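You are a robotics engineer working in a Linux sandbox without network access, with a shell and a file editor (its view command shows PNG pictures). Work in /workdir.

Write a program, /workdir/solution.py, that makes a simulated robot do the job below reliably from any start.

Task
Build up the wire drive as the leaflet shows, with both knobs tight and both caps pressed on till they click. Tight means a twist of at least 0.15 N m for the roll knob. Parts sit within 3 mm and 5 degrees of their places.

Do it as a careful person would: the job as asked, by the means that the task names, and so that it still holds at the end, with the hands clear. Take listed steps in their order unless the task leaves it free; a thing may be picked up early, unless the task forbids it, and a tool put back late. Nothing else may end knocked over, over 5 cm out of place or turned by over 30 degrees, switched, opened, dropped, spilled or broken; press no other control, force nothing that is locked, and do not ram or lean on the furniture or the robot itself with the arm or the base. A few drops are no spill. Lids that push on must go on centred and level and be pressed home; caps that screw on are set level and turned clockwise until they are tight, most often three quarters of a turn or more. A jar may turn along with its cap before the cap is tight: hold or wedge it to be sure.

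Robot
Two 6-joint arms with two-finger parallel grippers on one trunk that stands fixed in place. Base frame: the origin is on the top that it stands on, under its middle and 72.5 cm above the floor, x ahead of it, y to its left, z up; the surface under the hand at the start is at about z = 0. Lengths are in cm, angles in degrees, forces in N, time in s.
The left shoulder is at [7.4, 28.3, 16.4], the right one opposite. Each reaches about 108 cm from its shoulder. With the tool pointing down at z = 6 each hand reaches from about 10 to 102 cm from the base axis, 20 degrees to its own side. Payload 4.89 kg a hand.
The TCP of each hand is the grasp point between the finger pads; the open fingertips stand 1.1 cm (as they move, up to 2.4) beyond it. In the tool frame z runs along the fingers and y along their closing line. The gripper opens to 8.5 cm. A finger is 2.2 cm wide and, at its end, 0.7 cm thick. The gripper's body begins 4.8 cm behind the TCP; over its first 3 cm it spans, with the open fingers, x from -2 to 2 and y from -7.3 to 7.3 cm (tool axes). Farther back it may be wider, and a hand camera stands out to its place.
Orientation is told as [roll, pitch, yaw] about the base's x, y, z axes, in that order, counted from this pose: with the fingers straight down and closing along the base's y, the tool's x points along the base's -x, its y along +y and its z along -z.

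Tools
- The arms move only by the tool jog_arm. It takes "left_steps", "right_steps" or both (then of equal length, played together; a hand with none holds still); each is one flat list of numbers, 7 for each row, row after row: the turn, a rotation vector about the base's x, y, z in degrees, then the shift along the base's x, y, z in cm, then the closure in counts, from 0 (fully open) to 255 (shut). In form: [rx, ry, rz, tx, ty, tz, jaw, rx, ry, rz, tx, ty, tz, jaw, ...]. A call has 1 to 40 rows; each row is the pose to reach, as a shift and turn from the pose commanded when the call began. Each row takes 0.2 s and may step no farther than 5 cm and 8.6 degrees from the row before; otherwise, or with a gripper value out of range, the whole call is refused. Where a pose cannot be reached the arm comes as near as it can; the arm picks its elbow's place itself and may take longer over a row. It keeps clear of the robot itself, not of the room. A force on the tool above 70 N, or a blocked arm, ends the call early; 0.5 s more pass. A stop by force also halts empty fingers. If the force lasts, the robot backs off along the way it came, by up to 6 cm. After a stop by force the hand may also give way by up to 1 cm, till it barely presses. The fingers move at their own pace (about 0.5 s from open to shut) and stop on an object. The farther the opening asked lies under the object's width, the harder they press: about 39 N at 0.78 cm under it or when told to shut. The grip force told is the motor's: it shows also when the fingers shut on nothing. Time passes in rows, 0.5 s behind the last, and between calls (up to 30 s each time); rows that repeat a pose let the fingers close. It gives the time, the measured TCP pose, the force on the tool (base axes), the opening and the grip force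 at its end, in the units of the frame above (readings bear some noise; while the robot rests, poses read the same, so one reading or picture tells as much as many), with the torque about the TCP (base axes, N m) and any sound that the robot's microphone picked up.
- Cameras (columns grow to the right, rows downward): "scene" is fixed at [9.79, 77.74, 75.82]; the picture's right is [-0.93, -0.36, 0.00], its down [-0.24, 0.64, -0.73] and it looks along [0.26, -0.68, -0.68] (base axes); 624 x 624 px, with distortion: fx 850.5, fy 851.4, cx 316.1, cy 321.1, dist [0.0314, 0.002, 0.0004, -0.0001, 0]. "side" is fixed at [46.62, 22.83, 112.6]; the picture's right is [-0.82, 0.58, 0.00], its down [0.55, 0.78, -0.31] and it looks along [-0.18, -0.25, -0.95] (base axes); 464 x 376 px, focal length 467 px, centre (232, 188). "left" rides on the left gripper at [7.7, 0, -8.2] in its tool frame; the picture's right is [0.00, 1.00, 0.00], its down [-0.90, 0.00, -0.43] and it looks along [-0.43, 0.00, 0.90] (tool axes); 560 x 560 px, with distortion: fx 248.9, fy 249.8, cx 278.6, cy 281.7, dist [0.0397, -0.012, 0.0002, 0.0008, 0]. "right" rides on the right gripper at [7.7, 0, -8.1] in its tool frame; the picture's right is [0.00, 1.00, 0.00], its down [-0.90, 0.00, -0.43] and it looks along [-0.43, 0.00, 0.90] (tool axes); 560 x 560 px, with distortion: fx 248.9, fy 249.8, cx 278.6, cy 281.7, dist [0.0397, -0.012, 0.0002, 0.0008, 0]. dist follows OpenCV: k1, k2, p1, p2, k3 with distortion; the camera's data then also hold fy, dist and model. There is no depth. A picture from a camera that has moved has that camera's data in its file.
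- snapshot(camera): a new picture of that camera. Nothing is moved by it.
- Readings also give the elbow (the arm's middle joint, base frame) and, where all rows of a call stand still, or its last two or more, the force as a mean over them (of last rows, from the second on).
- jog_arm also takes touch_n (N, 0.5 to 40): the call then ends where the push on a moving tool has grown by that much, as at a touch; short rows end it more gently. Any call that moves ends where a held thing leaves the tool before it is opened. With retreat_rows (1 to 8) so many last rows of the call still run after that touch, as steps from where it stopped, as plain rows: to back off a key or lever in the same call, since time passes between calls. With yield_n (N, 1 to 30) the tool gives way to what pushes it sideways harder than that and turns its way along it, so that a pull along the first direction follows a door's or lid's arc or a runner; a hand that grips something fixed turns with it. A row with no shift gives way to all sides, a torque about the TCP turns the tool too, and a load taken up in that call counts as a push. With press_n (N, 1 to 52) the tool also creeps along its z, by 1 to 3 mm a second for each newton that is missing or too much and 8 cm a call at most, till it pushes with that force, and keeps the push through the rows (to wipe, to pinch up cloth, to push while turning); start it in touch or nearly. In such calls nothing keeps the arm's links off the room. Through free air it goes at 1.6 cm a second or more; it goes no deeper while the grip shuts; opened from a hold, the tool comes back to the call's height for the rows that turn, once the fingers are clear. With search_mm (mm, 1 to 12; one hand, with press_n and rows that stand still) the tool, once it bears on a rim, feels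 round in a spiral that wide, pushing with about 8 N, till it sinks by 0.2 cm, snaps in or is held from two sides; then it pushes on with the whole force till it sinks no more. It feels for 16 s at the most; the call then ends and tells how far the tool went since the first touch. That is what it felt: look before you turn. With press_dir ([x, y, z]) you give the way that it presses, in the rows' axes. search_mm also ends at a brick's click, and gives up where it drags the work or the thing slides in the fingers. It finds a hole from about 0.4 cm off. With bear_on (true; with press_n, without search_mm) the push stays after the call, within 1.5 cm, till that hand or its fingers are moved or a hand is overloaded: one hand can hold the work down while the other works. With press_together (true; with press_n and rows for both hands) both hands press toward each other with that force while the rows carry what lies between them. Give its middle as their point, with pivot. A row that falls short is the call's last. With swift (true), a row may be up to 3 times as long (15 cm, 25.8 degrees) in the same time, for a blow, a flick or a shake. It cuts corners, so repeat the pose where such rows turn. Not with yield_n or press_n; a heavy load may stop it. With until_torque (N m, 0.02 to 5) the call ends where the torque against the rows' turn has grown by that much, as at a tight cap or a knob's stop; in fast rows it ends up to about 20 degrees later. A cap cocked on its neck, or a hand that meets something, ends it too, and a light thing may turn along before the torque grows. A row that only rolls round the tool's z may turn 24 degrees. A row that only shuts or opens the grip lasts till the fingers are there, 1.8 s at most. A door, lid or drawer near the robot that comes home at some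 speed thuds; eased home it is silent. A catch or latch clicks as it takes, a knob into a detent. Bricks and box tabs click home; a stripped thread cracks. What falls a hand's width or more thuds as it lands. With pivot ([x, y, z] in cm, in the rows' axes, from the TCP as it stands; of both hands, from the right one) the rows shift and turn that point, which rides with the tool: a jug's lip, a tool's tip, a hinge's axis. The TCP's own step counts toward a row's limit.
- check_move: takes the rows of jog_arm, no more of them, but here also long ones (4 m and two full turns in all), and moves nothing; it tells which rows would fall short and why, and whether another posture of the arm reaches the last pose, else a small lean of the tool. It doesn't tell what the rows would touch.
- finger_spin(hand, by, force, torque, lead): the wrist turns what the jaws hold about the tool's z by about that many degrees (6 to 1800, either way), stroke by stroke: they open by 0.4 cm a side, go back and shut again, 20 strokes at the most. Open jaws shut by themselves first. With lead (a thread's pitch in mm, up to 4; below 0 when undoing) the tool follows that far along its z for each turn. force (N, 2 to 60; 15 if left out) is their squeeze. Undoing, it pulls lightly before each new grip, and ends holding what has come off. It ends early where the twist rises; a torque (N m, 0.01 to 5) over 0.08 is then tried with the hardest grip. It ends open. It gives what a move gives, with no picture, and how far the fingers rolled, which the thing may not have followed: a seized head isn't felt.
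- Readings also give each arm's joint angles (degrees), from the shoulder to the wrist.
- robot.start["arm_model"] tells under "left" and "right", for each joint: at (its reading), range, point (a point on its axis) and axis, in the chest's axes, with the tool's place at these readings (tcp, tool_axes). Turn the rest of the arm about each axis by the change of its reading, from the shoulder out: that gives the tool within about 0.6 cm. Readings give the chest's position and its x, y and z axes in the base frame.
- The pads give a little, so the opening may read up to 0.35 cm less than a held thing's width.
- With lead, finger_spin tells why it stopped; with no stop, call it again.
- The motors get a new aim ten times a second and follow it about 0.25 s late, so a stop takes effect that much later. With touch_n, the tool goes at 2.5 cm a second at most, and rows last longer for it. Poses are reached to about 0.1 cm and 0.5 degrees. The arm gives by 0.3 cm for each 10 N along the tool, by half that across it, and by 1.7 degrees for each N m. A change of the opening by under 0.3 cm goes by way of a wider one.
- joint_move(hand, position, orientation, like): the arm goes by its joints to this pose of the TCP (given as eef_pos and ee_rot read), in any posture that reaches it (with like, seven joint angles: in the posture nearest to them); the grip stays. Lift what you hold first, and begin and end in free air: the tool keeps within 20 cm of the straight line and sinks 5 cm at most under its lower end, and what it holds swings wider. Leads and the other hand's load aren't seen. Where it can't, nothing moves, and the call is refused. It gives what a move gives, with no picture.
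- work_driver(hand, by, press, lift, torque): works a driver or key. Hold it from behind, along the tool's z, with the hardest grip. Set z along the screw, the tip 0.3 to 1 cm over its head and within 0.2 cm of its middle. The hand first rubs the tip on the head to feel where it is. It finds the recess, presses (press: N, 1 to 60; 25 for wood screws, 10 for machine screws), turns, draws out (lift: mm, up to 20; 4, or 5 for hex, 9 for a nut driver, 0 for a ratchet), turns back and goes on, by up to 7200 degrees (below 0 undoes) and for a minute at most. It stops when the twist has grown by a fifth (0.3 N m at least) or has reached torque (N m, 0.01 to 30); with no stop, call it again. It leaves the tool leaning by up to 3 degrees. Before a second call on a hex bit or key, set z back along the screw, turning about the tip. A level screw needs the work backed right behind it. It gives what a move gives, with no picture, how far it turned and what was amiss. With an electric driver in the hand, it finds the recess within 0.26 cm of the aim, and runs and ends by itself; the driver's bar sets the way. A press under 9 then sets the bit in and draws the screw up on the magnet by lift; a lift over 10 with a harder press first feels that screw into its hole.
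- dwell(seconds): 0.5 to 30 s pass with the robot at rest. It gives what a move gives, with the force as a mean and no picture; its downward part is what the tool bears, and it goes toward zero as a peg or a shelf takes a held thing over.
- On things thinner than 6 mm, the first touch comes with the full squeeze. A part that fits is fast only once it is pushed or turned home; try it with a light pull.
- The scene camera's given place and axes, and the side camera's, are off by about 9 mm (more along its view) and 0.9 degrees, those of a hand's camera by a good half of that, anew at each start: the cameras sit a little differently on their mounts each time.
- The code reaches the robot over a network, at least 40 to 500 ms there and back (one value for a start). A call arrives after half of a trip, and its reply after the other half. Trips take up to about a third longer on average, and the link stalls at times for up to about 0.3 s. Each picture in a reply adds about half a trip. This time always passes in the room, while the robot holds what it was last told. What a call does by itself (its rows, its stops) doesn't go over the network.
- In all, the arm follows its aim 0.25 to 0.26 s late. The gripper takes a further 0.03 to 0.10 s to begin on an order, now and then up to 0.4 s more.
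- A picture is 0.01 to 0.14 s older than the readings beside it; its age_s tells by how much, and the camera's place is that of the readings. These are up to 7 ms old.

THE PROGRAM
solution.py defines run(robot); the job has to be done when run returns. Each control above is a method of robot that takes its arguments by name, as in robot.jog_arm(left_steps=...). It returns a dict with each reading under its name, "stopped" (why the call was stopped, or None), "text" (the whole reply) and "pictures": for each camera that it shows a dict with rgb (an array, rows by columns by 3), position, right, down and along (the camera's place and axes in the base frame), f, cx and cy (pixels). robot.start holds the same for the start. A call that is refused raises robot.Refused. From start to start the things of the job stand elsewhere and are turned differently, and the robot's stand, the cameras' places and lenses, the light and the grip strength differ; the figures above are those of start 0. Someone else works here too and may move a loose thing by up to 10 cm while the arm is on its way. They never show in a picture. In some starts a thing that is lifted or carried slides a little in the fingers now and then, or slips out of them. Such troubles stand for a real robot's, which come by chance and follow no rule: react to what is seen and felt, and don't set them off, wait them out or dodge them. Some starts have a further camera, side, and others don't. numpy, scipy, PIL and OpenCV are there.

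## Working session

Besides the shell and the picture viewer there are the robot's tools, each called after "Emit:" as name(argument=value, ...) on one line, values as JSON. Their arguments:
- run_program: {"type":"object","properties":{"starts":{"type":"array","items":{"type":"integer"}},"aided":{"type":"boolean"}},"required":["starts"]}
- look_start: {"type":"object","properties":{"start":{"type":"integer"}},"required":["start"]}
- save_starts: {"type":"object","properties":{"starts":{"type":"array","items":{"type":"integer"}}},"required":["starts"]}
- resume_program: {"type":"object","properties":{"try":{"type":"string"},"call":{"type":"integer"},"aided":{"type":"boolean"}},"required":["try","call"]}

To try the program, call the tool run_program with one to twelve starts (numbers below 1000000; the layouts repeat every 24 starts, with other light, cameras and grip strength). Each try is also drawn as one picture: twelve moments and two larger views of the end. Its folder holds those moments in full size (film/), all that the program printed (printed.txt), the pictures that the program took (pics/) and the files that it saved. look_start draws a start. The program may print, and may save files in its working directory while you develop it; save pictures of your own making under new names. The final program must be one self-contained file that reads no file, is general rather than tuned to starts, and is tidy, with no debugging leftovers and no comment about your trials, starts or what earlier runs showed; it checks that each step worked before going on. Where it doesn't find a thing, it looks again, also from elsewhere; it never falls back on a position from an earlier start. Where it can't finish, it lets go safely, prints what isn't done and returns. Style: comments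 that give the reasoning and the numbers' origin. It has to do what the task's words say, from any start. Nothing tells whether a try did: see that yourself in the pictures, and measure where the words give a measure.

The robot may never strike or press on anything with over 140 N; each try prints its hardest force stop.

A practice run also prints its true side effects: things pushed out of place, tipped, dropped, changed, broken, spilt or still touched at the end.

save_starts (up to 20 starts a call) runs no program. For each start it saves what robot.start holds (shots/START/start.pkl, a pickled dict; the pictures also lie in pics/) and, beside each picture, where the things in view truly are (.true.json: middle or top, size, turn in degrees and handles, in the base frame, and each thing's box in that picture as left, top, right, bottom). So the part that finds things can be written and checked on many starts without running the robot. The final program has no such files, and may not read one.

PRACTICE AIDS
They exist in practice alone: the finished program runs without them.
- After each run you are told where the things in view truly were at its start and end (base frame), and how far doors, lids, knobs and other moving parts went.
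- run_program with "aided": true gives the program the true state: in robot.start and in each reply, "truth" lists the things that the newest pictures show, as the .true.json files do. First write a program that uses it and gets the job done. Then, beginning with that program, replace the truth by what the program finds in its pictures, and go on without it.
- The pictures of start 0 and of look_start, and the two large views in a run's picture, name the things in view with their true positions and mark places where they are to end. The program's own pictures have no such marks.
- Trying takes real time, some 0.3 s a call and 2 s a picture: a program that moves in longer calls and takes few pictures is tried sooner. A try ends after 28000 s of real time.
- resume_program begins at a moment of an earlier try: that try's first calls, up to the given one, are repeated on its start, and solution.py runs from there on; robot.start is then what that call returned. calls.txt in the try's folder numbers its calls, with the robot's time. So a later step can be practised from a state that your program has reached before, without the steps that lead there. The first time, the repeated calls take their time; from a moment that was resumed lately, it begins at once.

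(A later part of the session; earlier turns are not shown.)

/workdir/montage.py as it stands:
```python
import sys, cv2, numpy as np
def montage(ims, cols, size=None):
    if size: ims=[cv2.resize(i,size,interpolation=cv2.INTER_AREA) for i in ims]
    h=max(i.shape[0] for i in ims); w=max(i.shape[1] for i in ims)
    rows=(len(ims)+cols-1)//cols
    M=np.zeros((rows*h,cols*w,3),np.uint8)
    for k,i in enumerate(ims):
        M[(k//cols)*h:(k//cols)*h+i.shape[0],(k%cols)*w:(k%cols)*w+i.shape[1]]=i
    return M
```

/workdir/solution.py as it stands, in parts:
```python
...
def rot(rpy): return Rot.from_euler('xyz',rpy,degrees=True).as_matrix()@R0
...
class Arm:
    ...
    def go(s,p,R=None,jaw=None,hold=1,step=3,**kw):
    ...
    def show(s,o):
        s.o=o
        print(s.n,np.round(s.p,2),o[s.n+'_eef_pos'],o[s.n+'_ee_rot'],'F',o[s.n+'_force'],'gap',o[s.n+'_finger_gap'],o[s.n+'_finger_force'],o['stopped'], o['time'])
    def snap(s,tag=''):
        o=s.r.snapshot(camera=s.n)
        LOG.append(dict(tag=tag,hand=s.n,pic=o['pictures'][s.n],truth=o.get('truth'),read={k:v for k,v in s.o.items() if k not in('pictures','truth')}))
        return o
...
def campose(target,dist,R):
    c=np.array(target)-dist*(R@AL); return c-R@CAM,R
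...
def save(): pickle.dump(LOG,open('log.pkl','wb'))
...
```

View /workdir/v/a.png

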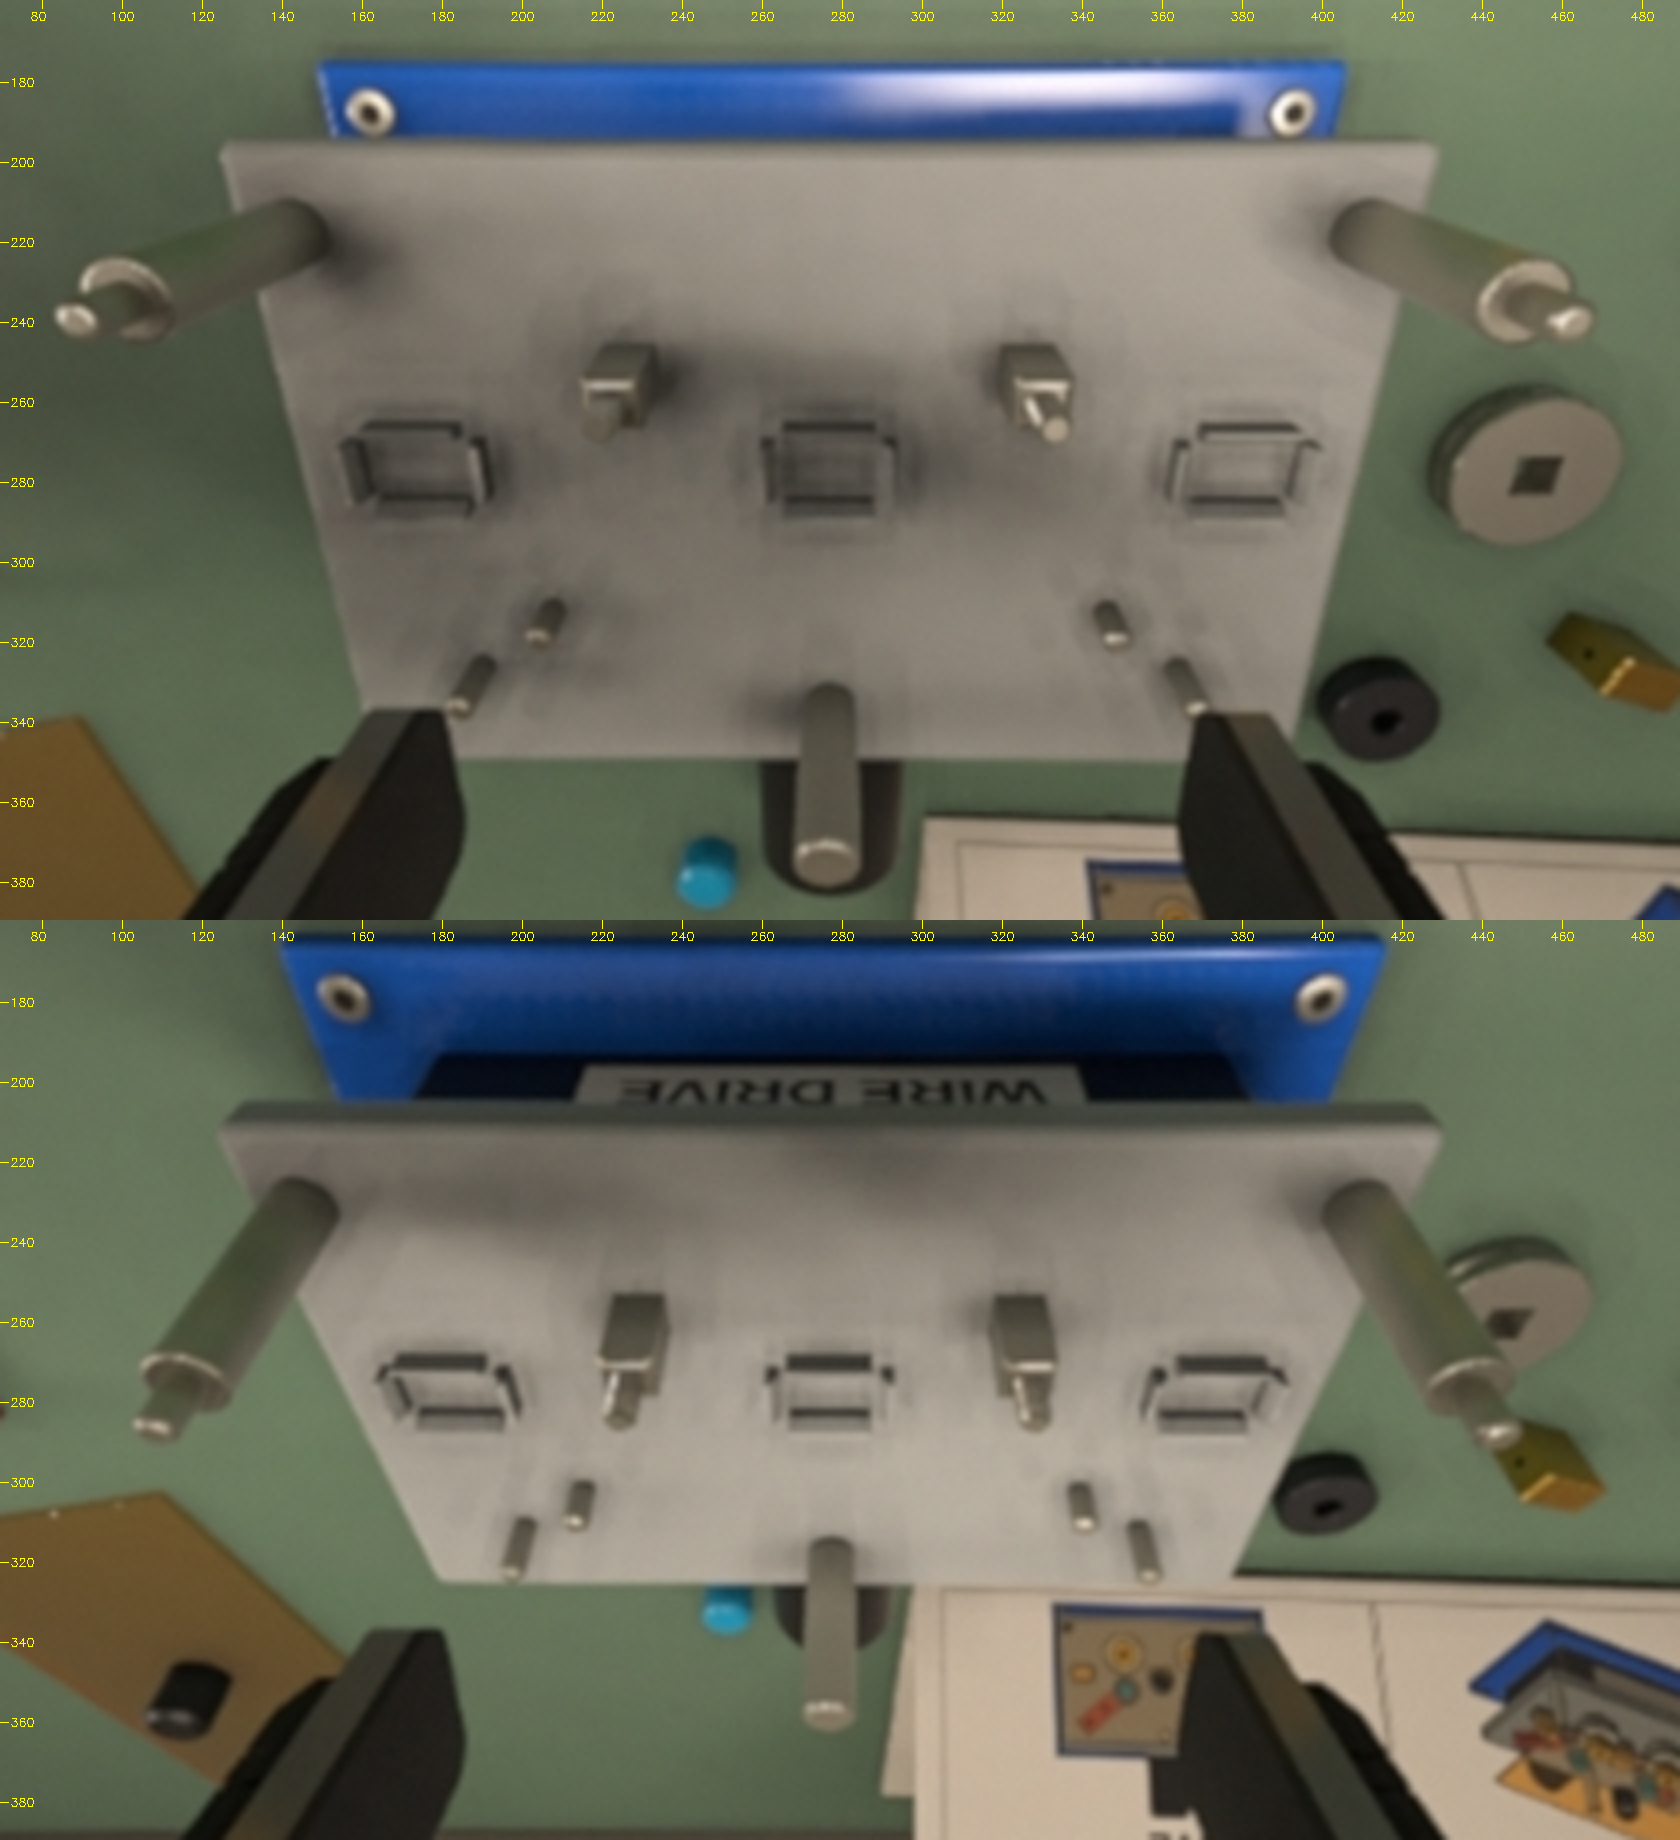

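```bash
cd /workdir; cat > vis0.py <<'E'
import numpy as np, cv2
from scipy.spatial.transform import Rotation as Rot
from scipy.optimize import least_squares
class View:
    def __init__(s,pic,cal=None):
        s.pic=pic; s.rgb=pic['rgb']; s.im=pic['rgb'].astype(np.float32)
        R=np.array([pic['right'],pic['down'],pic['along']],float).T
        u,_,vt=np.linalg.svd(R); s.Rn=u@vt; s.pn=np.array(pic['position'],float)
        s.dist=np.array(pic['dist'],float); s.setcal(np.zeros(6) if cal is None else cal)
    def setcal(s,c):
        c=np.r_[c,np.zeros(11-len(c))]
        s.R=s.Rn@Rot.from_rotvec(c[3:6]).as_matrix(); s.p=s.pn+s.Rn@c[:3]
        s.fx=s.pic['f']*(1+c[6]); s.fy=s.pic['fy']*(1+c[6]+c[10]); s.cx=s.pic['cx']-.5+c[7]; s.cy=s.pic['cy']-.5+c[8]
        s.k=s.dist+np.array([c[9],0,0,0,0])
    def proj(s,P):
        Q=(np.asarray(P,float)-s.p)@s.R; z=np.maximum(Q[...,2],.1); x=Q[...,0]/z; y=Q[...,1]/z
        k1,k2,p1,p2,_=s.k; r=np.minimum(x*x+y*y,3); g=1+k1*r+k2*r*r
        return np.stack([s.fx*(x*g+2*p1*x*y+p2*(r+2*x*x))+s.cx,s.fy*(y*g+p1*(r+2*y*y)+2*p2*x*y)+s.cy],-1)
    def ray(s,uv):
        K=np.array([[s.fx,0,s.cx],[0,s.fy,s.cy],[0,0,1]])
        q=cv2.undistortPoints(np.asarray(uv,float).reshape(-1,1,2),K,s.k).reshape(-1,2)
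        return np.c_[q,np.ones(len(q))]@s.R.T
    def onz(s,uv,z):
        d=s.ray(uv); return s.p+d*((z-s.p[2])/d[:,2])[:,None]
def tri(obs):
    A=np.zeros((3,3));b=np.zeros(3)
    for v,uv in obs:
        d=v.ray(uv)[0]; d/=np.linalg.norm(d); M=np.eye(3)-np.outer(d,d); A+=M; b+=M@v.p
    return np.linalg.solve(A,b)
def measure(v,P,T,w,minG=4):
    u=v.proj(P); t=v.proj(P+.01*T)-u; t/=np.linalg.norm(t,axis=1)[:,None]; n=np.c_[-t[:,1],t[:,0]]
    o=np.arange(-w-1,w+1.01,.25)
    pr=0
    for a in (-1,0,1):
        q=(u+a*t)[:,None]+o[None,:,None]*n[:,None]
        pr=pr+cv2.remap(v.im,q[...,0].astype(np.float32),q[...,1].astype(np.float32),cv2.INTER_CUBIC)/3
    g=np.linalg.norm(pr[:,4:]-pr[:,:-4],axis=2); o=o[2:-2]
    i=np.argmax(g*np.exp(-.5*(o/w)**2),1); ok=(i>1)&(i<len(o)-2); i=np.clip(i,2,len(o)-3); r=np.arange(len(u))
    a,b,c=g[r,i-2],g[r,i],g[r,i+2]; d=o[i]+.5*np.clip(.5*(a-c)/np.minimum(a-2*b+c,-1e-6),-1,1)
    ok&=(b>minG)&(u.min(1)>w+3)&(u.max(1)<556-w)
    return u+d[:,None]*n,n,ok
E
python3 -c "
from vis0 import *
import pickle
L=pickle.load(open('runs/004_start0/log.pkl','rb'))
a,b=View(L[0]['pic']),View(L[2]['pic'])
def U(x,y): return (70+x/4-.5,160+(y%920)/4-.5)
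for n,p,q in [('c1',(220,152),(218,1130)),('c2',(1440,155),(1443,1132)),('blue',(1347,65),(1385,945)),('blue',(317,65),(282,942)),('pin',(1570,322),(1497,1435)),('pin',(75,320),(152,1428)),('sh',(1525,300),(1470,1387)),('stud',(1055,430),(1033,1420)),('stud',(600,430),(620,1418)),('p1',(1115,638),(1085,1523)),('p2',(1197,708),(1150,1577)),('post',(827,864),(828,1717)),('screw',(1292,113),(1322,1000)),('sq',(1047,387),(1030,1367))]:
    print(n,tri([(a,U(*p)),(b,U(*q))]).round(2))
print(b.onz([U(440,1580),U(1232,1583)],5.5))
"
```

```text
c1 [ 24.64 -10.63   5.74]
c2 [24.7  10.56  5.67]
blue [23.52 10.99  0.63]
blue [ 23.53 -11.12   0.47]
pin [25.93  9.3  11.64]
pin [25.93 -9.61 11.56]
sh [25.89  9.31 10.72]
stud [28.49  3.61  8.94]
stud [28.52 -3.83  8.88]
p1 [33.72  5.72  7.19]
p2 [34.99  7.36  7.77]
post [36.17 -0.11 10.71]
screw [24.42  9.89  1.04]
sq [28.1   3.64  7.97]
[[ 38.46492626 -10.78741484   5.5       ]
 [ 38.52907478  10.93514508   5.5       ]]
```

```bash
cd /workdir; cat > ba1.py <<'E'
from vis0 import *
import pickle,sys
from montage import *
L=[l for l in pickle.load(open('runs/004_start0/log.pkl','rb')) if l['tag']=='plate']
V=[View(l['pic']) for l in L]; H=[0 if l['hand']=='right' else 1 for l in L]
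dark=[np.median([v.im.max(2) for v,h in zip(V,H) if h==k],0) for k in (0,1)]
mask=[cv2.dilate((np.max([v.im.max(2) for v,h in zip(V,H) if h==k],0)<75).astype(np.uint8),np.ones((21,21))) for k in (0,1)]
NC=int(sys.argv[1])
# x,y,yaw,a,b,ztop,zbot
g=np.array([31.4,0,0,6.75,10.6,5.7,4.8]); cal=np.zeros((2,NC))
def pts(g,side,low,t):
    x,y,yaw,a,b,zt,zb=g; c,s=np.cos(yaw),np.sin(yaw); R=np.array([[c,-s,0],[s,c,0],[0,0,1]])
    nx,ny=[(1,0),(0,1),(-1,0),(0,-1)][side]
    P=np.c_[nx*a+t*a*abs(ny),ny*b+t*b*abs(nx),np.full(len(t),zb if low else zt)]
    return P@R.T+[x,y,0],np.array([-ny,nx,0])@R.T,np.array([nx,ny,0])@R.T
for w in (8,5,3,2,2):
    obs=[]
    for k,(v,h) in enumerate(zip(V,H)):
        v.setcal(cal[h])
        for side in range(4):
            t=np.linspace(-.93,.93,40)
            P,T,N=pts(g,side,0,t); e=(v.p-P[0])@N
            if abs(e)<1.5: continue
            low=e>0
            P,T,N=pts(g,side,low,t); q,n,ok=measure(v,P,T,w)
            u=np.clip(q.astype(int),0,559); ok&=mask[h][u[:,1],u[:,0]]==0
            obs.append((k,side,low,t[ok],q[ok],n[ok]))
    def res(x):
        for v,h in zip(V,H): v.setcal(x[7:].reshape(2,NC)[h])
        return np.concatenate([((V[k].proj(pts(x[:7],side,low,t)[0])-q)*n).sum(1) for k,side,low,t,q,n in obs if len(t)])
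    s=least_squares(res,np.r_[g,cal.ravel()],loss='cauchy',f_scale=w/8,x_scale='jac')
    g=s.x[:7]; cal=s.x[7:].reshape(2,NC); r=res(s.x); print(w,len(r),np.median(abs(r)),g.round(3))
np.set_printoptions(suppress=True,linewidth=200)
print(cal.round(4))
i=0;last=-1
for k,side,low,t,q,n in obs:
    if len(t)<5: i+=len(t); continue
    if k!=last: print('\nview',k,end=' '); last=k
    print(side,'L' if low else 'T','%.2f'%np.median(r[i:i+len(t)]),end=' | '); i+=len(t)
pickle.dump((g,cal),open('ba1.pkl','wb'))
E
python3 ba1.py 11 | head -7; python3 ba1.py 7 | head -7;  python3 ba1.py 6
```

```text
8 3214 0.30597350845209664 [3.0870e+01 1.2000e-02 5.0000e-03 6.7120e+00 1.0506e+01 5.9270e+00
 5.5970e+00]
5 3381 0.2994523775400397 [3.0821e+01 2.7000e-02 5.0000e-03 6.6870e+00 1.0444e+01 5.9130e+00
 5.7110e+00]
3 3363 0.27582734661463304 [3.0814e+01 3.4000e-02 5.0000e-03 6.6930e+00 1.0443e+01 5.9120e+00
 5.7220e+00]
2 3365 0.2663079723927367 [3.0801e+01 3.9000e-02 4.0000e-03 6.7040e+00 1.0458e+01 5.9070e+00
8 3214 0.3431660490102394 [3.0887e+01 8.0000e-03 2.0000e-03 6.6640e+00 1.0458e+01 5.9300e+00
 4.8460e+00]
5 3387 0.37642764730870126 [3.0851e+01 3.0000e-02 3.0000e-03 6.7060e+00 1.0528e+01 5.9570e+00
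 4.7840e+00]
3 3361 0.32809544227182874 [3.0832e+01 4.4000e-02 5.0000e-03 6.7060e+00 1.0525e+01 5.9380e+00
 4.7930e+00]
2 3367 0.31847696590938745 [3.0830e+01 4.8000e-02 5.0000e-03 6.6920e+00 1.0505e+01 5.9230e+00
8 3214 0.3514205395434835 [3.0892e+01 8.0000e-03 2.0000e-03 6.6100e+00 1.0373e+01 5.8980e+00
 4.8580e+00]
5 3387 0.3650131182770643 [3.0864e+01 3.0000e-02 3.0000e-03 6.6210e+00 1.0395e+01 5.9060e+00
 4.7810e+00]
3 3366 0.3306594544583433 [3.0848e+01 4.2000e-02 5.0000e-03 6.6270e+00 1.0399e+01 5.8890e+00
 4.7850e+00]
2 3325 0.31071488019780313 [3.0842e+01 5.0000e-02 5.0000e-03 6.6270e+00 1.0401e+01 5.8840e+00
 4.7890e+00]
2 3323 0.309933020987772 [3.0840e+01 5.0000e-02 6.0000e-03 6.6280e+00 1.0401e+01 5.8830e+00
 4.7920e+00]
[[ 0.319  -0.3344 -0.0045  0.0001 -0.0073 -0.0067]
 [ 0.3404 -0.2319  0.0459  0.0024  0.0008 -0.0096]]

view 0 0 T -0.38 | 1 T 0.02 | 2 L 0.43 | 3 T -0.07 | 
view 1 0 T -0.18 | 1 T 0.34 | 2 T 0.15 | 3 T 0.00 | 
view 2 0 T -0.53 | 1 T -0.09 | 2 L -0.14 | 3 T 0.16 | 
view 3 0 T -0.77 | 1 T 0.03 | 3 T 0.20 | 
view 4 0 T -1.67 | 1 T -0.22 | 2 T 1.75 | 3 T 0.24 | 
view 5 0 T -1.30 | 1 T 0.12 | 2 T 1.51 | 3 T 0.41 | 
view 6 0 T -0.71 | 1 T 0.05 | 2 L 1.28 | 3 T -0.08 | 
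view 7 0 T 0.07 | 1 T -0.31 | 2 L 0.79 | 3 T 0.07 | 
view 8 0 T -0.06 | 1 T 0.39 | 3 T -0.60 | 
view 9 0 T -0.15 | 1 T 0.76 | 2 T -0.12 | 
view 10 0 T -0.34 | 1 T 1.19 | 2 T 0.22 | 3 T -1.00 | 
view 11 0 T -0.33 | 1 T 0.05 | 2 T -0.52 | 3 T -0.06 | 
view 12 0 T 0.20 | 1 T -0.04 | 2 L 0.15 | 3 T -0.01 | 
view 13 0 T 0.67 | 1 T 0.30 | 2 T -1.23 | 3 T -0.19 | 
view 14 0 T -0.46 | 1 T -0.14 | 2 L -0.69 | 3 T -0.23 | 
view 15 0 T 0.31 | 1 T -0.16 | 3 T -0.01 | 
view 16 0 T 0.68 | 1 T -0.46 | 2 T -1.05 | 3 T -0.13 | 
view 17 0 T 0.57 | 1 T 0.09 | 2 T -0.48 | 3 T 0.09 | 
view 18 0 T 0.04 | 1 T 0.22 | 2 L 0.15 | 3 T -0.13 | 
view 19 0 T 0.12 | 1 T -0.36 | 2 L 0.72 | 3 T -0.01 | 
view 20 0 T 0.46 | 1 T -0.14 | 3 T 0.18 | 
view 21 0 T 0.86 | 1 T -0.13 | 2 T -1.48 | 3 T 0.06 | 
view 22 0 T 0.82 | 1 T 0.16 | 2 T -0.74 | 3 T 0.01 | 
view 23 0 T 0.10 | 1 T -0.19 | 2 T -0.75 | 3 T 0.13 | 
```

```bash
cd /workdir; cat >> vis0.py <<'E'
def chain(model,q):
    """joint points and axes in the base frame"""
    R=np.eye(3); t=np.zeros(3); P=[];A=[]
    for i in range(7):
        if i==2: continue
        p=R@np.array(model['point'][i])+t; a=R@np.array(model['axis'][i]); a/=np.linalg.norm(a)
        P.append(p+[0,0,16.4]);A.append(a)
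        Q=Rot.from_rotvec(a*np.radians(q[i]-model['at'][i])).as_matrix()
        R=Q@R; t=Q@(t-p)+p
    return np.array(P),np.array(A),R@np.array(model['tcp'])+t+[0,0,16.4],R@np.array(model['tool_axes']).T
E
cat > ba2.py <<'E'
from vis0 import *
import pickle,sys
np.set_printoptions(suppress=True,linewidth=200,precision=3)
st=pickle.load(open('shots/0/start.pkl','rb'))
L=[l for l in pickle.load(open('runs/004_start0/log.pkl','rb')) if l['tag']=='plate']
V=[View(l['pic']) for l in L]; H=[0 if l['hand']=='right' else 1 for l in L]
Q=[np.array(l['read'][l['hand']+'_joint angles']) for l in L]
CH=[chain(st['arm_model'][l['hand']],q) for l,q in zip(L,Q)]
if len(sys.argv)>2:
  for l,c,v,q in zip(L,CH,V,Q):
    tcp=np.array(l['read'][l['hand']+'_eef_pos'])
    print(q,c[2]-tcp,v.Rn.T@(tcp-v.pn))
base=[(v.Rn.copy(),v.pn.copy()) for v in V]
mask=[cv2.dilate((np.max([v.im.max(2) for v,h in zip(V,H) if h==k],0)<75).astype(np.uint8),np.ones((21,21))) for k in (0,1)]
mode=sys.argv[1]
g,c6=pickle.load(open('ba1.pkl','rb'))
NC=11 if 'i' in mode else 6
cal=np.zeros((2,NC)); cal[:,:6]=c6[:,:6]; kin=np.zeros((2,18))
idx=[0,1,3,4,5,6]
def apply(cal,kin):
    for k,(v,h) in enumerate(zip(V,H)):
        P,A,tcp,_=CH[k]; Rn,pn=base[k]
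        dq=np.zeros(6)
        if 'o' in mode: dq=dq+kin[h,:6]
        if 'b' in mode: dq=dq+kin[h,6:12]*(np.sign(Q[k]-Q[k-1])[idx] if k%12 else 0)
        if 'g' in mode: dq=dq+kin[h,12:18]*np.cross(tcp-P,[0,0,-1.]).__mul__(A).sum(1)/50
        dq=np.radians(dq)
        v.pn=pn+(np.cross(A,pn-P)*dq[:,None]).sum(0); v.Rn=Rot.from_rotvec(dq@A).as_matrix()@Rn
        v.setcal(cal[h])
def pts(g,side,low,t):
    x,y,yaw,a,b,zt,zb=g; c,s=np.cos(yaw),np.sin(yaw); R=np.array([[c,-s,0],[s,c,0],[0,0,1]])
    nx,ny=[(1,0),(0,1),(-1,0),(0,-1)][side]
    P=np.c_[nx*a+t*a*abs(ny),ny*b+t*b*abs(nx),np.full(len(t),zb if low else zt)]
    return P@R.T+[x,y,0],np.array([-ny,nx,0])@R.T,np.array([nx,ny,0])@R.T
for w in (4,3,2):
    obs=[]; apply(cal,kin)
    for k,(v,h) in enumerate(zip(V,H)):
        for side in range(4):
            t=np.linspace(-.93,.93,40)
            P,T,N=pts(g,side,0,t); e=(v.p-P[0])@N
            if abs(e)<1.5: continue
            low=e>0
            P,T,N=pts(g,side,low,t); q,n,ok=measure(v,P,T,w)
            u=np.clip(q.astype(int),0,559); ok&=mask[h][u[:,1],u[:,0]]==0
            obs.append((k,side,low,t[ok],q[ok],n[ok]))
    def res(x):
        apply(x[7:7+2*NC].reshape(2,NC),x[7+2*NC:].reshape(2,-1))
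        return np.concatenate([((V[k].proj(pts(x[:7],side,low,t)[0])-q)*n).sum(1) for k,side,low,t,q,n in obs if len(t)]+[x[7+2*NC:]*1])
    s=least_squares(res,np.r_[g,cal.ravel(),kin.ravel()],loss='soft_l1',f_scale=w/8,x_scale='jac',max_nfev=12)
    g=s.x[:7]; cal=s.x[7:7+2*NC].reshape(2,NC); kin=s.x[7+2*NC:].reshape(2,-1); r=res(s.x)
print(mode,len(r),np.median(abs(r)),g.round(3))
print(cal.round(4)); print(kin)
i=0;last=-1
if len(sys.argv)>2:
  for k,side,low,t,q,n in obs:
    if len(t)<5: i+=len(t); continue
    if k!=last: print('\nview',k,end=' '); last=k
    print(side,'L' if low else 'T','%.2f'%np.median(r[i:i+len(t)]),end=' | '); i+=len(t)
E
export OMP_NUM_THREADS=1; (python3 ba2.py o v; python3 ba2.py b) > /tmp/o1 & (python3 ba2.py ob; python3 ba2.py obg;  python3 ba2.py obi) > /tmp/o2; wait; cat /tmp/o1 /tmp/o2
```

```text
[ 44.3   2.7   0.  115.9 118.7  90.   44.3] [0.014 0.056 0.024] [-0.021  3.33  10.62 ]
[34.  12.1  0.  97.4 88.4 76.3 31.3] [-0.063  0.014 -0.009] [-0.005  3.303 10.647]
[ 57.3  -1.4   0.  125.1 134.7 106.8  55.6] [-0.079  0.009 -0.036] [-0.044  3.39  10.579]
[ 44.5   3.9   0.  114.9 119.   90.1  89.7] [ 0.043 -0.002 -0.01 ] [-0.093  3.373 10.614]
[ 44.1   4.5   0.  114.  118.6  90.2 134.1] [-0.001  0.006  0.01 ] [-0.161  3.472 10.667]
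[ 28.4 -11.8   0.  130.6 131.3  68.5 120.7] [-0.003  0.008 -0.008] [-0.152  3.465 10.604]
[ 37.2 -16.9   0.  132.9 135.1  77.9  86.1] [-0.011  0.061  0.055] [-0.075  3.379 10.574]
[ 55.7  15.    0.   92.1  90.2 101.1  57.2] [0.001 0.028 0.032] [-0.066  3.333 10.613]
[ 43.4   2.5   0.  116.2 118.6  90.   -1.5] [ 0.011 -0.047 -0.024] [ 0.087  3.37  10.618]
[ 42.4   2.5   0.  116.2 118.6  89.9 -47.6] [ 0.015 -0.015  0.046] [ 0.123  3.424 10.647]
[ 52.9  17.1   0.   91.   88.1 104.7 -34.5] [ 0.045 -0.033 -0.009] [ 0.121  3.421 10.655]
[36.6  4.6  0.  85.  73.6 78.3 35.1] [ 0.028 -0.01   0.055] [-0.002  3.321 10.64 ]
[ 44.1   2.6   0.  115.8 118.5  90.   44.1] [ 0.055 -0.017  0.088] [-0.059  3.403 10.684]
[34.  12.2  0.  97.2 88.3 76.4 31.4] [-0.042 -0.002 -0.034] [-0.035  3.457 10.697]
[ 57.4  -1.    0.  125.1 135.1 106.6  55.8] [-0.001  0.017 -0.013] [-0.058  3.408 10.681]
[ 43.5   2.4   0.  116.4 119.   90.1  -1.5] [ 0.001 -0.014  0.022] [-0.056  3.466 10.702]
[ 42.4   2.4   0.  116.4 119.   89.8 -47.7] [-0.017 -0.04   0.012] [ 0.016  3.458 10.717]
[ 53.   17.5   0.   90.5  87.6 104.6 -34.5] [0.031 0.003 0.024] [ 0.011  3.502 10.706]
[ 58.1  10.9   0.   97.8  94.5 107.2  13.6] [-0.026 -0.022  0.039] [-0.032  3.445 10.69 ]
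[ 30.8 -17.    0.  130.8 124.4  72.7  32.3] [ 0.033 -0.03   0.024] [-0.053  3.446 10.702]
[ 44.4   4.    0.  114.9 118.8  90.1  89.4] [0.011 0.021 0.003] [-0.049  3.412 10.683]
[ 44.2   4.7   0.  113.9 118.6  90.  134.2] [ 0.037 -0.044  0.051] [-0.031  3.371 10.68 ]
[ 28.3 -11.4   0.  130.7 132.   68.4 120.7] [0.082 0.002 0.021] [ 0.011  3.381 10.679]
[36.7  5.   0.  84.9 73.4 78.3 34.9] [-0.034 -0.02  -0.035] [-0.037  3.445 10.697]
o 3406 0.20997243885459638 [30.738  0.077  0.006  6.618 10.37   5.84   4.772]
[[-0.382 -0.261  0.049 -0.001  0.027 -0.07 ]
 [ 0.283 -0.182  0.045  0.004  0.003 -0.011]]
[[ 0.171  0.131 -0.074 -0.121 -0.078  4.23  -0.    -0.     0.    -0.     0.    -0.    -0.     0.    -0.    -0.    -0.     0.   ]
 [-0.018  0.117  0.023 -0.001 -0.032 -0.131  0.     0.     0.     0.     0.     0.     0.     0.     0.     0.     0.     0.   ]]

view 0 0 T 0.03 | 1 T -0.06 | 2 L 0.18 | 3 T -0.20 | 
view 1 0 T 0.09 | 1 T 0.18 | 2 T -0.02 | 3 T -0.10 | 
view 2 0 T -0.22 | 1 T -0.11 | 2 L -0.58 | 3 T 0.09 | 
view 3 0 T 0.18 | 1 T 0.34 | 3 T -0.02 | 
view 4 0 T -0.37 | 1 T -0.28 | 2 T -0.05 | 3 T -0.00 | 
view 5 0 T 0.17 | 1 T 0.08 | 2 T 0.12 | 3 T 0.33 | 
view 6 0 T 0.18 | 1 T 0.18 | 2 L 0.42 | 3 T -0.17 | 
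view 7 0 T 0.24 | 1 T -0.34 | 2 L 0.87 | 3 T -0.07 | 
view 8 0 T 0.02 | 1 T -0.16 | 3 T 0.11 | 
view 9 0 T -0.04 | 1 T -0.08 | 2 T -0.24 | 3 T -0.21 | 
view 10 0 T 0.04 | 1 T 0.23 | 2 T 0.01 | 3 T 0.06 | 
view 11 0 T -0.06 | 1 T -0.30 | 2 T -0.86 | 3 T 0.02 | 
view 12 0 T -0.02 | 1 T 0.04 | 2 L 0.73 | 3 T -0.02 | 
view 13 0 T -0.12 | 1 T 0.42 | 2 T -0.24 | 3 T -0.44 | 
view 14 0 T -0.27 | 1 T 0.00 | 2 L -0.23 | 3 T 0.08 | 
view 15 0 T 0.03 | 1 T -0.00 | 3 T 0.24 | 
view 16 0 T 0.19 | 1 T -0.51 | 2 T -0.24 | 3 T 0.20 | 
view 17 0 T 0.10 | 1 T 0.09 | 2 T 0.20 | 3 T 0.13 | 
view 18 0 T -0.12 | 1 T 0.17 | 2 L 0.30 | 3 T -0.04 | 
view 19 0 T -0.06 | 1 T -0.35 | 2 L 1.28 | 3 T 0.04 | 
view 20 0 T 0.00 | 1 T 0.04 | 3 T 0.03 | 
view 21 0 T 0.03 | 1 T 0.04 | 2 T -0.45 | 3 T -0.06 | 
view 22 0 T 0.11 | 1 T 0.14 | 2 T 0.13 | 3 T -0.08 | 
view 23 0 T -0.21 | 1 T -0.23 | 2 T -0.35 | 3 T -0.01 | b 3364 0.32268079535695837 [30.861  0.025  0.008  6.628 10.385  5.895  4.756]
[[ 0.228 -0.366  0.01  -0.002 -0.005 -0.009]
 [ 0.314 -0.196  0.073  0.004  0.001 -0.012]]
[[ 0.    -0.     0.    -0.    -0.    -0.    -0.035 -0.082 -0.085 -0.079 -0.028 -0.091  0.     0.    -0.     0.     0.    -0.   ]
 [ 0.     0.    -0.     0.     0.     0.     0.142 -0.079 -0.125 -0.203  0.143  0.112  0.     0.     0.     0.     0.     0.   ]]
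ob 3406 0.20163652543860117 [30.752  0.057  0.005  6.6   10.343  5.784  4.719]
[[ 0.04  -0.347  0.155 -0.002  0.004 -0.021]
 [ 0.327 -0.208  0.164  0.004  0.001 -0.009]]
[[ 0.148  0.159 -0.147 -0.247 -0.073  1.136  0.011 -0.081 -0.141 -0.197 -0.006 -0.009  0.    -0.     0.     0.     0.    -0.   ]
 [ 0.03   0.128  0.012  0.023  0.015  0.095  0.026 -0.023 -0.033 -0.065  0.014 -0.028  0.     0.     0.     0.     0.     0.   ]]
obg 3363 0.1928922000959953 [30.731 -0.052  0.005  6.61  10.358  5.711  4.652]
[[ 0.154 -0.365  0.077 -0.004 -0.003 -0.007]
 [ 0.321 -0.236  0.157  0.003  0.001 -0.008]]
[[ 0.105 -0.043 -0.201 -0.324 -0.033  0.245 -0.004 -0.072 -0.132 -0.197 -0.027 -0.013  0.     0.307  0.125 -0.276  0.009  0.   ]
 [ 0.067  0.741 -0.153  0.06  -0.081  0.114  0.021  0.005 -0.012 -0.041  0.013 -0.039 -0.    -0.534  0.129 -0.212  0.001 -0.   ]]
obi 3405 0.18467261752253228 [30.763  0.066  0.007  6.675 10.479  5.819  4.72 ]
[[ 0.15  -0.347  0.345  0.003  0.001 -0.011 -0.02   0.932 -1.451 -0.017 -0.   ]
 [ 0.328 -0.194  0.147  0.002  0.004 -0.01  -0.01   0.996  0.796 -0.015 -0.001]]
[[ 0.162  0.187 -0.187 -0.272 -0.049  0.371  0.008 -0.124 -0.213 -0.293 -0.011 -0.023  0.    -0.    -0.     0.     0.    -0.   ]
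 [ 0.011  0.133 -0.009  0.005  0.016  0.111  0.017 -0.022 -0.048 -0.087  0.003 -0.04   0.     0.     0.     0.     0.     0.   ]]
```

```bash
cd /workdir; cat > ba3.py <<'E'
from vis0 import *
import pickle,sys
np.set_printoptions(suppress=True,linewidth=200,precision=3)
L=[l for l in pickle.load(open('runs/004_start0/log.pkl','rb')) if l['tag']=='plate']
V=[View(l['pic']) for l in L]; H=[0 if l['hand']=='right' else 1 for l in L]
R0=np.diag([-1.,1,-1])
for h in (0,1):
    A=[];b=[];rr=[]
    for l,v,hh in zip(L,V,H):
        if hh!=h: continue
        tcp=np.array(l['read'][l['hand']+'_eef_pos']); Rt=Rot.from_euler('xyz',l['read'][l['hand']+'_ee_rot'],degrees=True).as_matrix()@R0
        A.append(np.c_[v.Rn,np.eye(3)]); b.append(tcp-v.pn); rr.append(Rt.T@v.Rn)
    A=np.vstack(A);b=np.concatenate(b); x=np.linalg.lstsq(A,b)[0]; print(x,'res',(A@x-b).std(), abs(A@x-b).max())
    m=Rot.from_matrix(rr).mean(); print((Rot.from_matrix(rr)*m.inv()).as_rotvec(degrees=True).std(0), m.as_matrix().ravel())
base=[(v.Rn.copy(),v.pn.copy()) for v in V]
mask=[cv2.dilate((np.max([v.im.max(2) for v,h in zip(V,H) if h==k],0)<75).astype(np.uint8),np.ones((21,21))) for k in (0,1)]
mode=sys.argv[1]
g,c6=pickle.load(open('ba1.pkl','rb'))
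NC=11 if 'i' in mode else 6
cal=np.zeros((2,NC)); cal[:,:6]=c6[:,:6]; kin=np.zeros((2,6))
def apply(cal,kin):
    for k,(v,h) in enumerate(zip(V,H)):
        Rn,pn=base[k]
        Q=Rot.from_rotvec(np.radians(kin[h,3:])*('r' in mode)).as_matrix()
        v.pn=Q@(pn-[31,0,6])+[31,0,6]+kin[h,:3]; v.Rn=Q@Rn
        v.setcal(cal[h])
def pts(g,side,low,t):
    x,y,yaw,a,b,zt,zb=g; c,s=np.cos(yaw),np.sin(yaw); R=np.array([[c,-s,0],[s,c,0],[0,0,1]])
    nx,ny=[(1,0),(0,1),(-1,0),(0,-1)][side]
    P=np.c_[nx*a+t*a*abs(ny),ny*b+t*b*abs(nx),np.full(len(t),zb if low else zt)]
    return P@R.T+[x,y,0],np.array([-ny,nx,0])@R.T,np.array([nx,ny,0])@R.T
for w in (4,3,2):
    obs=[]; apply(cal,kin)
    for k,(v,h) in enumerate(zip(V,H)):
        for side in range(4):
            t=np.linspace(-.93,.93,40)
            P,T,N=pts(g,side,0,t); e=(v.p-P[0])@N
            if abs(e)<1.5 or (side==2 and 'n' in mode): continue
            low=e>0
            P,T,N=pts(g,side,low,t); q,n,ok=measure(v,P,T,w)
            u=np.clip(q.astype(int),0,559); ok&=mask[h][u[:,1],u[:,0]]==0
            obs.append((k,side,low,t[ok],q[ok],n[ok]))
    def res(x):
        apply(x[7:7+2*NC].reshape(2,NC),x[7+2*NC:].reshape(2,-1))
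        return np.concatenate([((V[k].proj(pts(x[:7],side,low,t)[0])-q)*n).sum(1) for k,side,low,t,q,n in obs if len(t)]+[x[7+2*NC:]*1])
    s=least_squares(res,np.r_[g,cal.ravel(),kin.ravel()],loss='soft_l1',f_scale=w/8,x_scale='jac',max_nfev=12)
    g=s.x[:7]; cal=s.x[7:7+2*NC].reshape(2,NC); kin=s.x[7+2*NC:].reshape(2,-1); r=res(s.x)
print(mode,len(r),np.median(abs(r)),g.round(3))
print(cal.round(4)); print(kin)
i=0;last=-1
if len(sys.argv)>2:
  for k,side,low,t,q,n in obs:
    if len(t)<5: i+=len(t); continue
    if k!=last: print('\nview',k,end=' '); last=k
    print(side,'L' if low else 'T','%.2f (%.2f)'%(np.median(r[i:i+len(t)]),np.median(abs(r[i:i+len(t)]-np.median(r[i:i+len(t)])))),end=' | '); i+=len(t)
E
export OMP_NUM_THREADS=1; (python3 ba3.py t; python3 ba3.py r v| tail -n +5) > /tmp/o1 & (python3 ba3.py ri| tail -n +5) > /tmp/o2; wait; cat /tmp/o1 /tmp/o2
```

```text
[-0.008  3.43  10.715 -0.132 -0.014  0.068] res 0.014580622035568865 0.04255371278599007
[0.053 0.058 0.029] [ 0.001 -0.902 -0.431  1.     0.     0.001 -0.    -0.431  0.902]
[-0.003  3.438 10.654  0.009 -0.049 -0.04 ] res 0.013097767453898675 0.026780528467464926
[0.078 0.044 0.026] [ 0.    -0.902 -0.431  1.     0.     0.    -0.    -0.431  0.902]
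t 3378 0.21925049197947188 [30.849  0.025  0.003  6.616 10.366  5.913  4.842]
[[ 0.211 -0.271  0.073  0.001 -0.005 -0.004]
 [ 0.314 -0.176  0.066  0.004  0.001 -0.007]]
[[-0.076  0.025  0.03   0.     0.    -0.   ]
 [ 0.076 -0.025 -0.03   0.     0.     0.   ]]
r 3379 0.21695730445911393 [30.843  0.021  0.002  6.617 10.369  5.905  4.857]
[[ 0.204 -0.281  0.073  0.    -0.005 -0.003]
 [ 0.314 -0.188  0.068  0.004  0.001 -0.006]]
[[-0.075  0.03   0.03  -0.133  0.164  0.007]
 [ 0.075 -0.03  -0.03   0.007  0.128 -0.007]]

view 0 0 T -0.02 (0.07) | 1 T -0.04 (0.09) | 2 L 0.20 (0.20) | 3 T -0.25 (0.06) | 
view 1 0 T 0.28 (0.23) | 1 T 0.34 (0.14) | 2 T -0.08 (0.09) | 3 T -0.04 (0.03) | 
view 2 0 T -0.41 (0.10) | 1 T -0.42 (0.11) | 2 L -0.47 (0.37) | 3 T 0.01 (0.04) | 
view 3 0 T 0.20 (0.07) | 1 T 0.34 (0.16) | 3 T -0.07 (0.08) | 
view 4 0 T -0.32 (0.18) | 1 T -0.38 (0.08) | 2 T -0.07 (0.14) | 3 T -0.01 (0.04) | 
view 5 0 T 0.27 (0.11) | 1 T 0.15 (0.14) | 2 T 0.10 (0.20) | 3 T 0.38 (0.08) | 
view 6 0 T 0.06 (0.04) | 1 T 0.14 (0.07) | 2 L 0.51 (0.12) | 3 T -0.19 (0.05) | 
view 7 0 T 0.19 (0.10) | 1 T -0.53 (0.27) | 2 L 0.91 (0.38) | 3 T -0.01 (0.07) | 
view 8 0 T 0.09 (0.10) | 1 T -0.07 (0.12) | 3 T 0.12 (0.08) | 
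view 9 0 T -0.04 (0.23) | 1 T 0.06 (0.10) | 2 T -0.29 (0.18) | 3 T -0.18 (0.13) | 
view 10 0 T -0.01 (0.19) | 1 T 0.24 (0.18) | 2 T 0.09 (0.29) | 3 T 0.03 (0.04) | 
view 11 0 T -0.13 (0.14) | 1 T -0.23 (0.09) | 2 T -0.73 (0.12) | 3 T 0.03 (0.14) | 
view 12 0 T -0.00 (0.07) | 1 T 0.03 (0.10) | 2 L 0.70 (0.59) | 3 T -0.00 (0.09) | 
view 13 0 T 0.02 (0.32) | 1 T 0.44 (0.06) | 2 T -0.29 (0.18) | 3 T -0.33 (0.02) | 
view 14 0 T -0.35 (0.19) | 1 T -0.00 (0.15) | 2 L -0.27 (0.30) | 3 T -0.07 (0.10) | 
view 15 0 T 0.01 (0.14) | 1 T -0.06 (0.22) | 3 T 0.22 (0.06) | 
view 16 0 T 0.07 (0.30) | 1 T -0.57 (0.49) | 2 T -0.19 (0.14) | 3 T 0.14 (0.07) | 
view 17 0 T 0.12 (0.11) | 1 T 0.06 (0.16) | 2 T 0.15 (0.30) | 3 T 0.10 (0.11) | 
view 18 0 T -0.11 (0.10) | 1 T 0.20 (0.13) | 2 L 0.22 (0.45) | 3 T -0.11 (0.06) | 
view 19 0 T -0.07 (0.12) | 1 T -0.45 (0.22) | 2 L 1.28 (0.12) | 3 T 0.14 (0.09) | 
view 20 0 T 0.02 (0.09) | 1 T 0.11 (0.15) | 3 T 0.03 (0.08) | 
view 21 0 T 0.06 (0.29) | 1 T 0.14 (0.13) | 2 T -0.47 (0.11) | 3 T -0.05 (0.23) | 
view 22 0 T 0.06 (0.12) | 1 T 0.18 (0.15) | 2 T 0.26 (0.17) | 3 T 0.01 (0.04) | 
view 23 0 T -0.19 (0.08) | 1 T -0.23 (0.08) | 2 T -0.38 (0.11) | 3 T 0.02 (0.11) | ri 3382 0.20517752771932943 [30.834  0.023  0.004  6.707 10.531  5.956  4.856]
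[[ 0.212 -0.245  0.114  0.003 -0.002 -0.005 -0.016  0.767 -0.325 -0.015 -0.001]
 [ 0.32  -0.174  0.1    0.003  0.004 -0.008 -0.015  0.663  0.434 -0.018 -0.001]]
[[-0.075  0.03   0.024 -0.131  0.265 -0.002]
 [ 0.075 -0.03  -0.024  0.003  0.171  0.002]]
```

```bash
cd /workdir; cat devlib.txt > solution.py; cat >> solution.py <<'E'
def run(robot):
    L=Arm(robot,'left'); A=Rr=Arm(robot,'right')
    L.go([35,40,35],rot([0,0,0]))
    A.go([38,-38,8],rot([0,0,0]))
    for jaw in (0,40,80,120,150,180,200,220,255):
        A.go([38,-38,3.2],jaw=jaw,hold=3)
        A.go([38,-38,0.5],step=0.1,touch_n=3)
        A.show(robot.dwell(seconds=.5))
        A.go([38,-38,3.2])
        if jaw in (80,150,200): A.snap('fing')
    A.go([38,-38,12],jaw=0)
    for (x,y,z) in ((21.9,-25.9,1),(33.7,-25.6,1),(27.9,-34.3,1),(14.5,-14.7,1),(46.5,-3.9,1)):
        for yaw,pitch,d in ((0,0,15),(0,25,14),(70,-15,14)) if x<40 else ((70,0,17),(70,25,17),(90,-25,17)):
            p,R=campose([x,y,z],d,rot([0,pitch,yaw]))
            A.go([A.p[0],A.p[1],14]); A.go([p[0],p[1],16],R); A.go(p,hold=2); A.snap('part')
    A.go([A.p[0],A.p[1],16])
    for yaw,pitch,d,x,y in ((0,0,20,52.1,-25.8),(0,20,24,52.1,-25.8),(12,10,14,44,-22.5),(12,10,14,46,-32.5),(-78,10,14,50,-21),(-78,10,14,53,-31)):
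        A.go(*campose([x,y,0],d+1,rot([0,pitch,yaw])),hold=2); A.snap('guard')
    A.go([35,-30,30],rot([0,0,0]))
    A=L
    for (x,y,z) in ((17.5,22.4,1),(26.6,21.8,1)):
        for yaw,pitch,d in ((0,0,15),(0,25,14),(-70,-15,14)):
            p,R=campose([x,y,z],d,rot([0,pitch,yaw]))
            A.go([A.p[0],A.p[1],14]); A.go([p[0],p[1],16],R); A.go(p,hold=2); A.snap('part')
    A.go([A.p[0],A.p[1],20])
    save()
E
```

```text
(no output)
```

Emit:
run_program(starts=[0], aided=true)

```text
start 0: the program ran to its end; ended at 236 s after 141 calls; force stops 0; side effects: none; picture: runs/005_start0/film.png
truly, at the start (base frame, cm): wire guide middle [35.4, 25.8, 1.2], turned -77.0 degrees; wire guide middle [17.5, 22.4, 1.2], turned -33.0 degrees; wire guide middle [37.9, 21.1, 1.2], turned 71.0 degrees; roll spacer middle [26.6, 21.8, 0.4], turned -59.0 degrees; drive roll middle [32.4, 17.4, 0.6], turned 1.0 degrees; pressure arm middle [11.0, 11.8, 1.5], turned -116.0 degrees; pressure roll middle [40.0, 15.6, 0.6], turned 32.0 degrees; roll spacer middle [15.2, 0.9, 0.4], turned 17.0 degrees; drive roll middle [21.9, -25.9, 0.6], turned -174.0 degrees; pressure arm middle [33.7, -25.6, 1.5], turned 175.0 degrees; pressure roll middle [27.9, -34.3, 0.6], turned 45.0 degrees; drive guard middle [52.1, -25.8, 1.4], turned 12.0 degrees; roll knob middle [18.5, 10.9, 0.8], turned 13.0 degrees; axle cap middle [3.4, 12.6, 0.7], turned -160.0 degrees; roll knob middle [14.5, -14.7, 0.8], turned 111.0 degrees; axle cap middle [46.5, -3.9, 0.7], turned 105.0 degrees
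truly, at the end (base frame, cm): wire guide middle [35.4, 25.8, 1.2], turned -77.0 degrees; wire guide middle [17.5, 22.4, 1.2], turned -33.0 degrees; wire guide middle [37.9, 21.1, 1.2], turned 71.0 degrees; roll spacer middle [26.6, 21.8, 0.4], turned -59.0 degrees; drive roll middle [32.4, 17.4, 0.6], turned 1.0 degrees; pressure arm middle [11.0, 11.8, 1.5], turned -116.0 degrees; pressure roll middle [40.0, 15.6, 0.6], turned 32.0 degrees; roll spacer middle [15.2, 0.9, 0.4], turned 17.0 degrees; drive roll middle [21.9, -25.9, 0.6], turned -174.0 degrees; pressure arm middle [33.7, -25.6, 1.5], turned 175.0 degrees; pressure roll middle [27.9, -34.3, 0.6], turned 45.0 degrees; drive guard middle [52.1, -25.8, 1.4], turned 12.0 degrees; roll knob middle [18.5, 10.9, 0.8], turned 13.0 degrees; axle cap middle [3.4, 12.6, 0.7], turned -160.0 degrees; roll knob middle [14.5, -14.7, 0.8], turned 111.0 degrees; axle cap middle [46.5, -3.9, 0.7], turned 105.0 degrees

right [ 48.1  -32.05   5.  ] [48.28, -31.93, 5.17] [-0.4, 10.1, 6.5] F [-1.2, -0.7, -0.4] gap 8.51 0.1 None 185.0
right [ 50.45 -23.1    5.  ] [50.5, -23.13, 4.98] [-0.6, 10.0, -83.4] F [-0.1, -0.5, 0.5] gap 8.51 0.1 None 189.1
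right [ 53.45 -33.1    5.  ] [53.68, -33.22, 4.95] [-0.6, 10.0, -83.3] F [0.6, 0.5, 0.3] gap 8.51 0.1 None 191.5
right [ 35. -30.  30.] [35.04, -30.2, 30.03] [0.6, 0.0, -5.1] F [-0.4, 0.2, -0.2] gap 8.51 0.1 None 195.1
left [35. 40. 14.] [34.81, 39.87, 13.93] [0.0, 0.0, 0.0] F [0.2, -0.5, -0.1] gap 8.52 0.0 None 197.5
left [18.75 22.4  16.  ] [18.72, 22.1, 16.12] [0.0, -0.1, 0.0] F [0.4, -0.7, -0.4] gap 8.52 0.0 None 200.2
left [18.75 22.4   6.3 ] [18.85, 22.37, 6.52] [0.0, 0.0, 0.0] F [0.1, -0.1, -0.8] gap 8.52 0.1 None 202.2
left [18.75 22.4  14.  ] [18.93, 22.39, 14.19] [0.0, -0.1, 0.0] F [-0.2, -0.1, 0.0] gap 8.52 0.1 None 204.1
left [20.88 22.4  16.  ] [20.82, 22.25, 16.01] [0.1, 24.9, -0.2] F [-0.3, 0.6, 0.8] gap 8.52 0.1 None 205.8
left [20.88 22.4   4.28] [20.74, 22.22, 4.17] [0.1, 24.9, -0.1] F [-0.5, 0.7, -0.5] gap 8.52 0.1 None 207.7
left [20.88 22.4  14.  ] [20.83, 22.28, 13.91] [0.1, 24.8, -0.1] F [0.0, -0.9, 0.7] gap 8.52 0.0 None 209.8
left [17.67 21.95 16.  ] [17.67, 21.88, 16.04] [0.1, -15.2, -70.1] F [0.2, 0.4, -0.4] gap 8.52 0.1 None 213.2
left [17.67 21.95  5.68] [17.61, 21.85, 14.32] [0.0, -15.2, -70.0] F [-0.1, 0.7, -0.9] gap 8.52 0.0 None 214.1
left [17.67 21.95 14.  ] [17.63, 21.86, 22.7] [0.0, -15.2, -70.1] F [0.1, 0.3, -0.3] gap 8.52 0.0 None 215.9
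left [27.85 21.8  16.  ] [27.81, 21.75, 24.57] [0.1, 0.1, -0.1] F [-0.5, -1.0, -0.4] gap 8.52 0.1 None 219.1
left [27.85 21.8   6.3 ] [27.71, 21.8, 15.02] [0.1, 0.1, -0.2] F [0.5, -0.2, -0.5] gap 8.52 0.1 None 221.0
left [27.85 21.8  14.  ] [27.9, 21.89, 22.54] [0.1, 0.0, -0.2] F [0.3, -0.1, -0.6] gap 8.52 0.0 None 222.9
left [29.98 21.8  16.  ] [29.99, 21.72, 24.55] [0.2, 24.9, 0.2] F [0.1, 0.6, -0.7] gap 8.52 0.1 None 224.6
left [29.98 21.8   4.28] [29.92, 21.68, 12.56] [0.2, 24.8, 0.2] F [0.6, -0.5, 0.1] gap 8.52 0.0 None 226.6
left [29.98 21.8  14.  ] [30.12, 21.71, 22.58] [0.2, 24.8, 0.2] F [0.3, -0.4, 0.2] gap 8.52 0.1 None 228.7
left [26.77 21.35 16.  ] [26.73, 21.23, 24.51] [0.0, -15.2, -70.1] F [-0.2, 0.4, 0.6] gap 8.52 0.0 None 232.0
left [26.77 21.35  5.68] [26.76, 21.07, 14.03] [-0.1, -15.1, -70.0] F [0.7, -0.5, 0.8] gap 8.52 0.1 None 233.9
left [26.77 21.35 20.  ] [26.91, 21.36, 28.73] [0.0, -15.1, -70.0] F [0.7, -0.5, -0.3] gap 8.52 0.0 None 236.2
```

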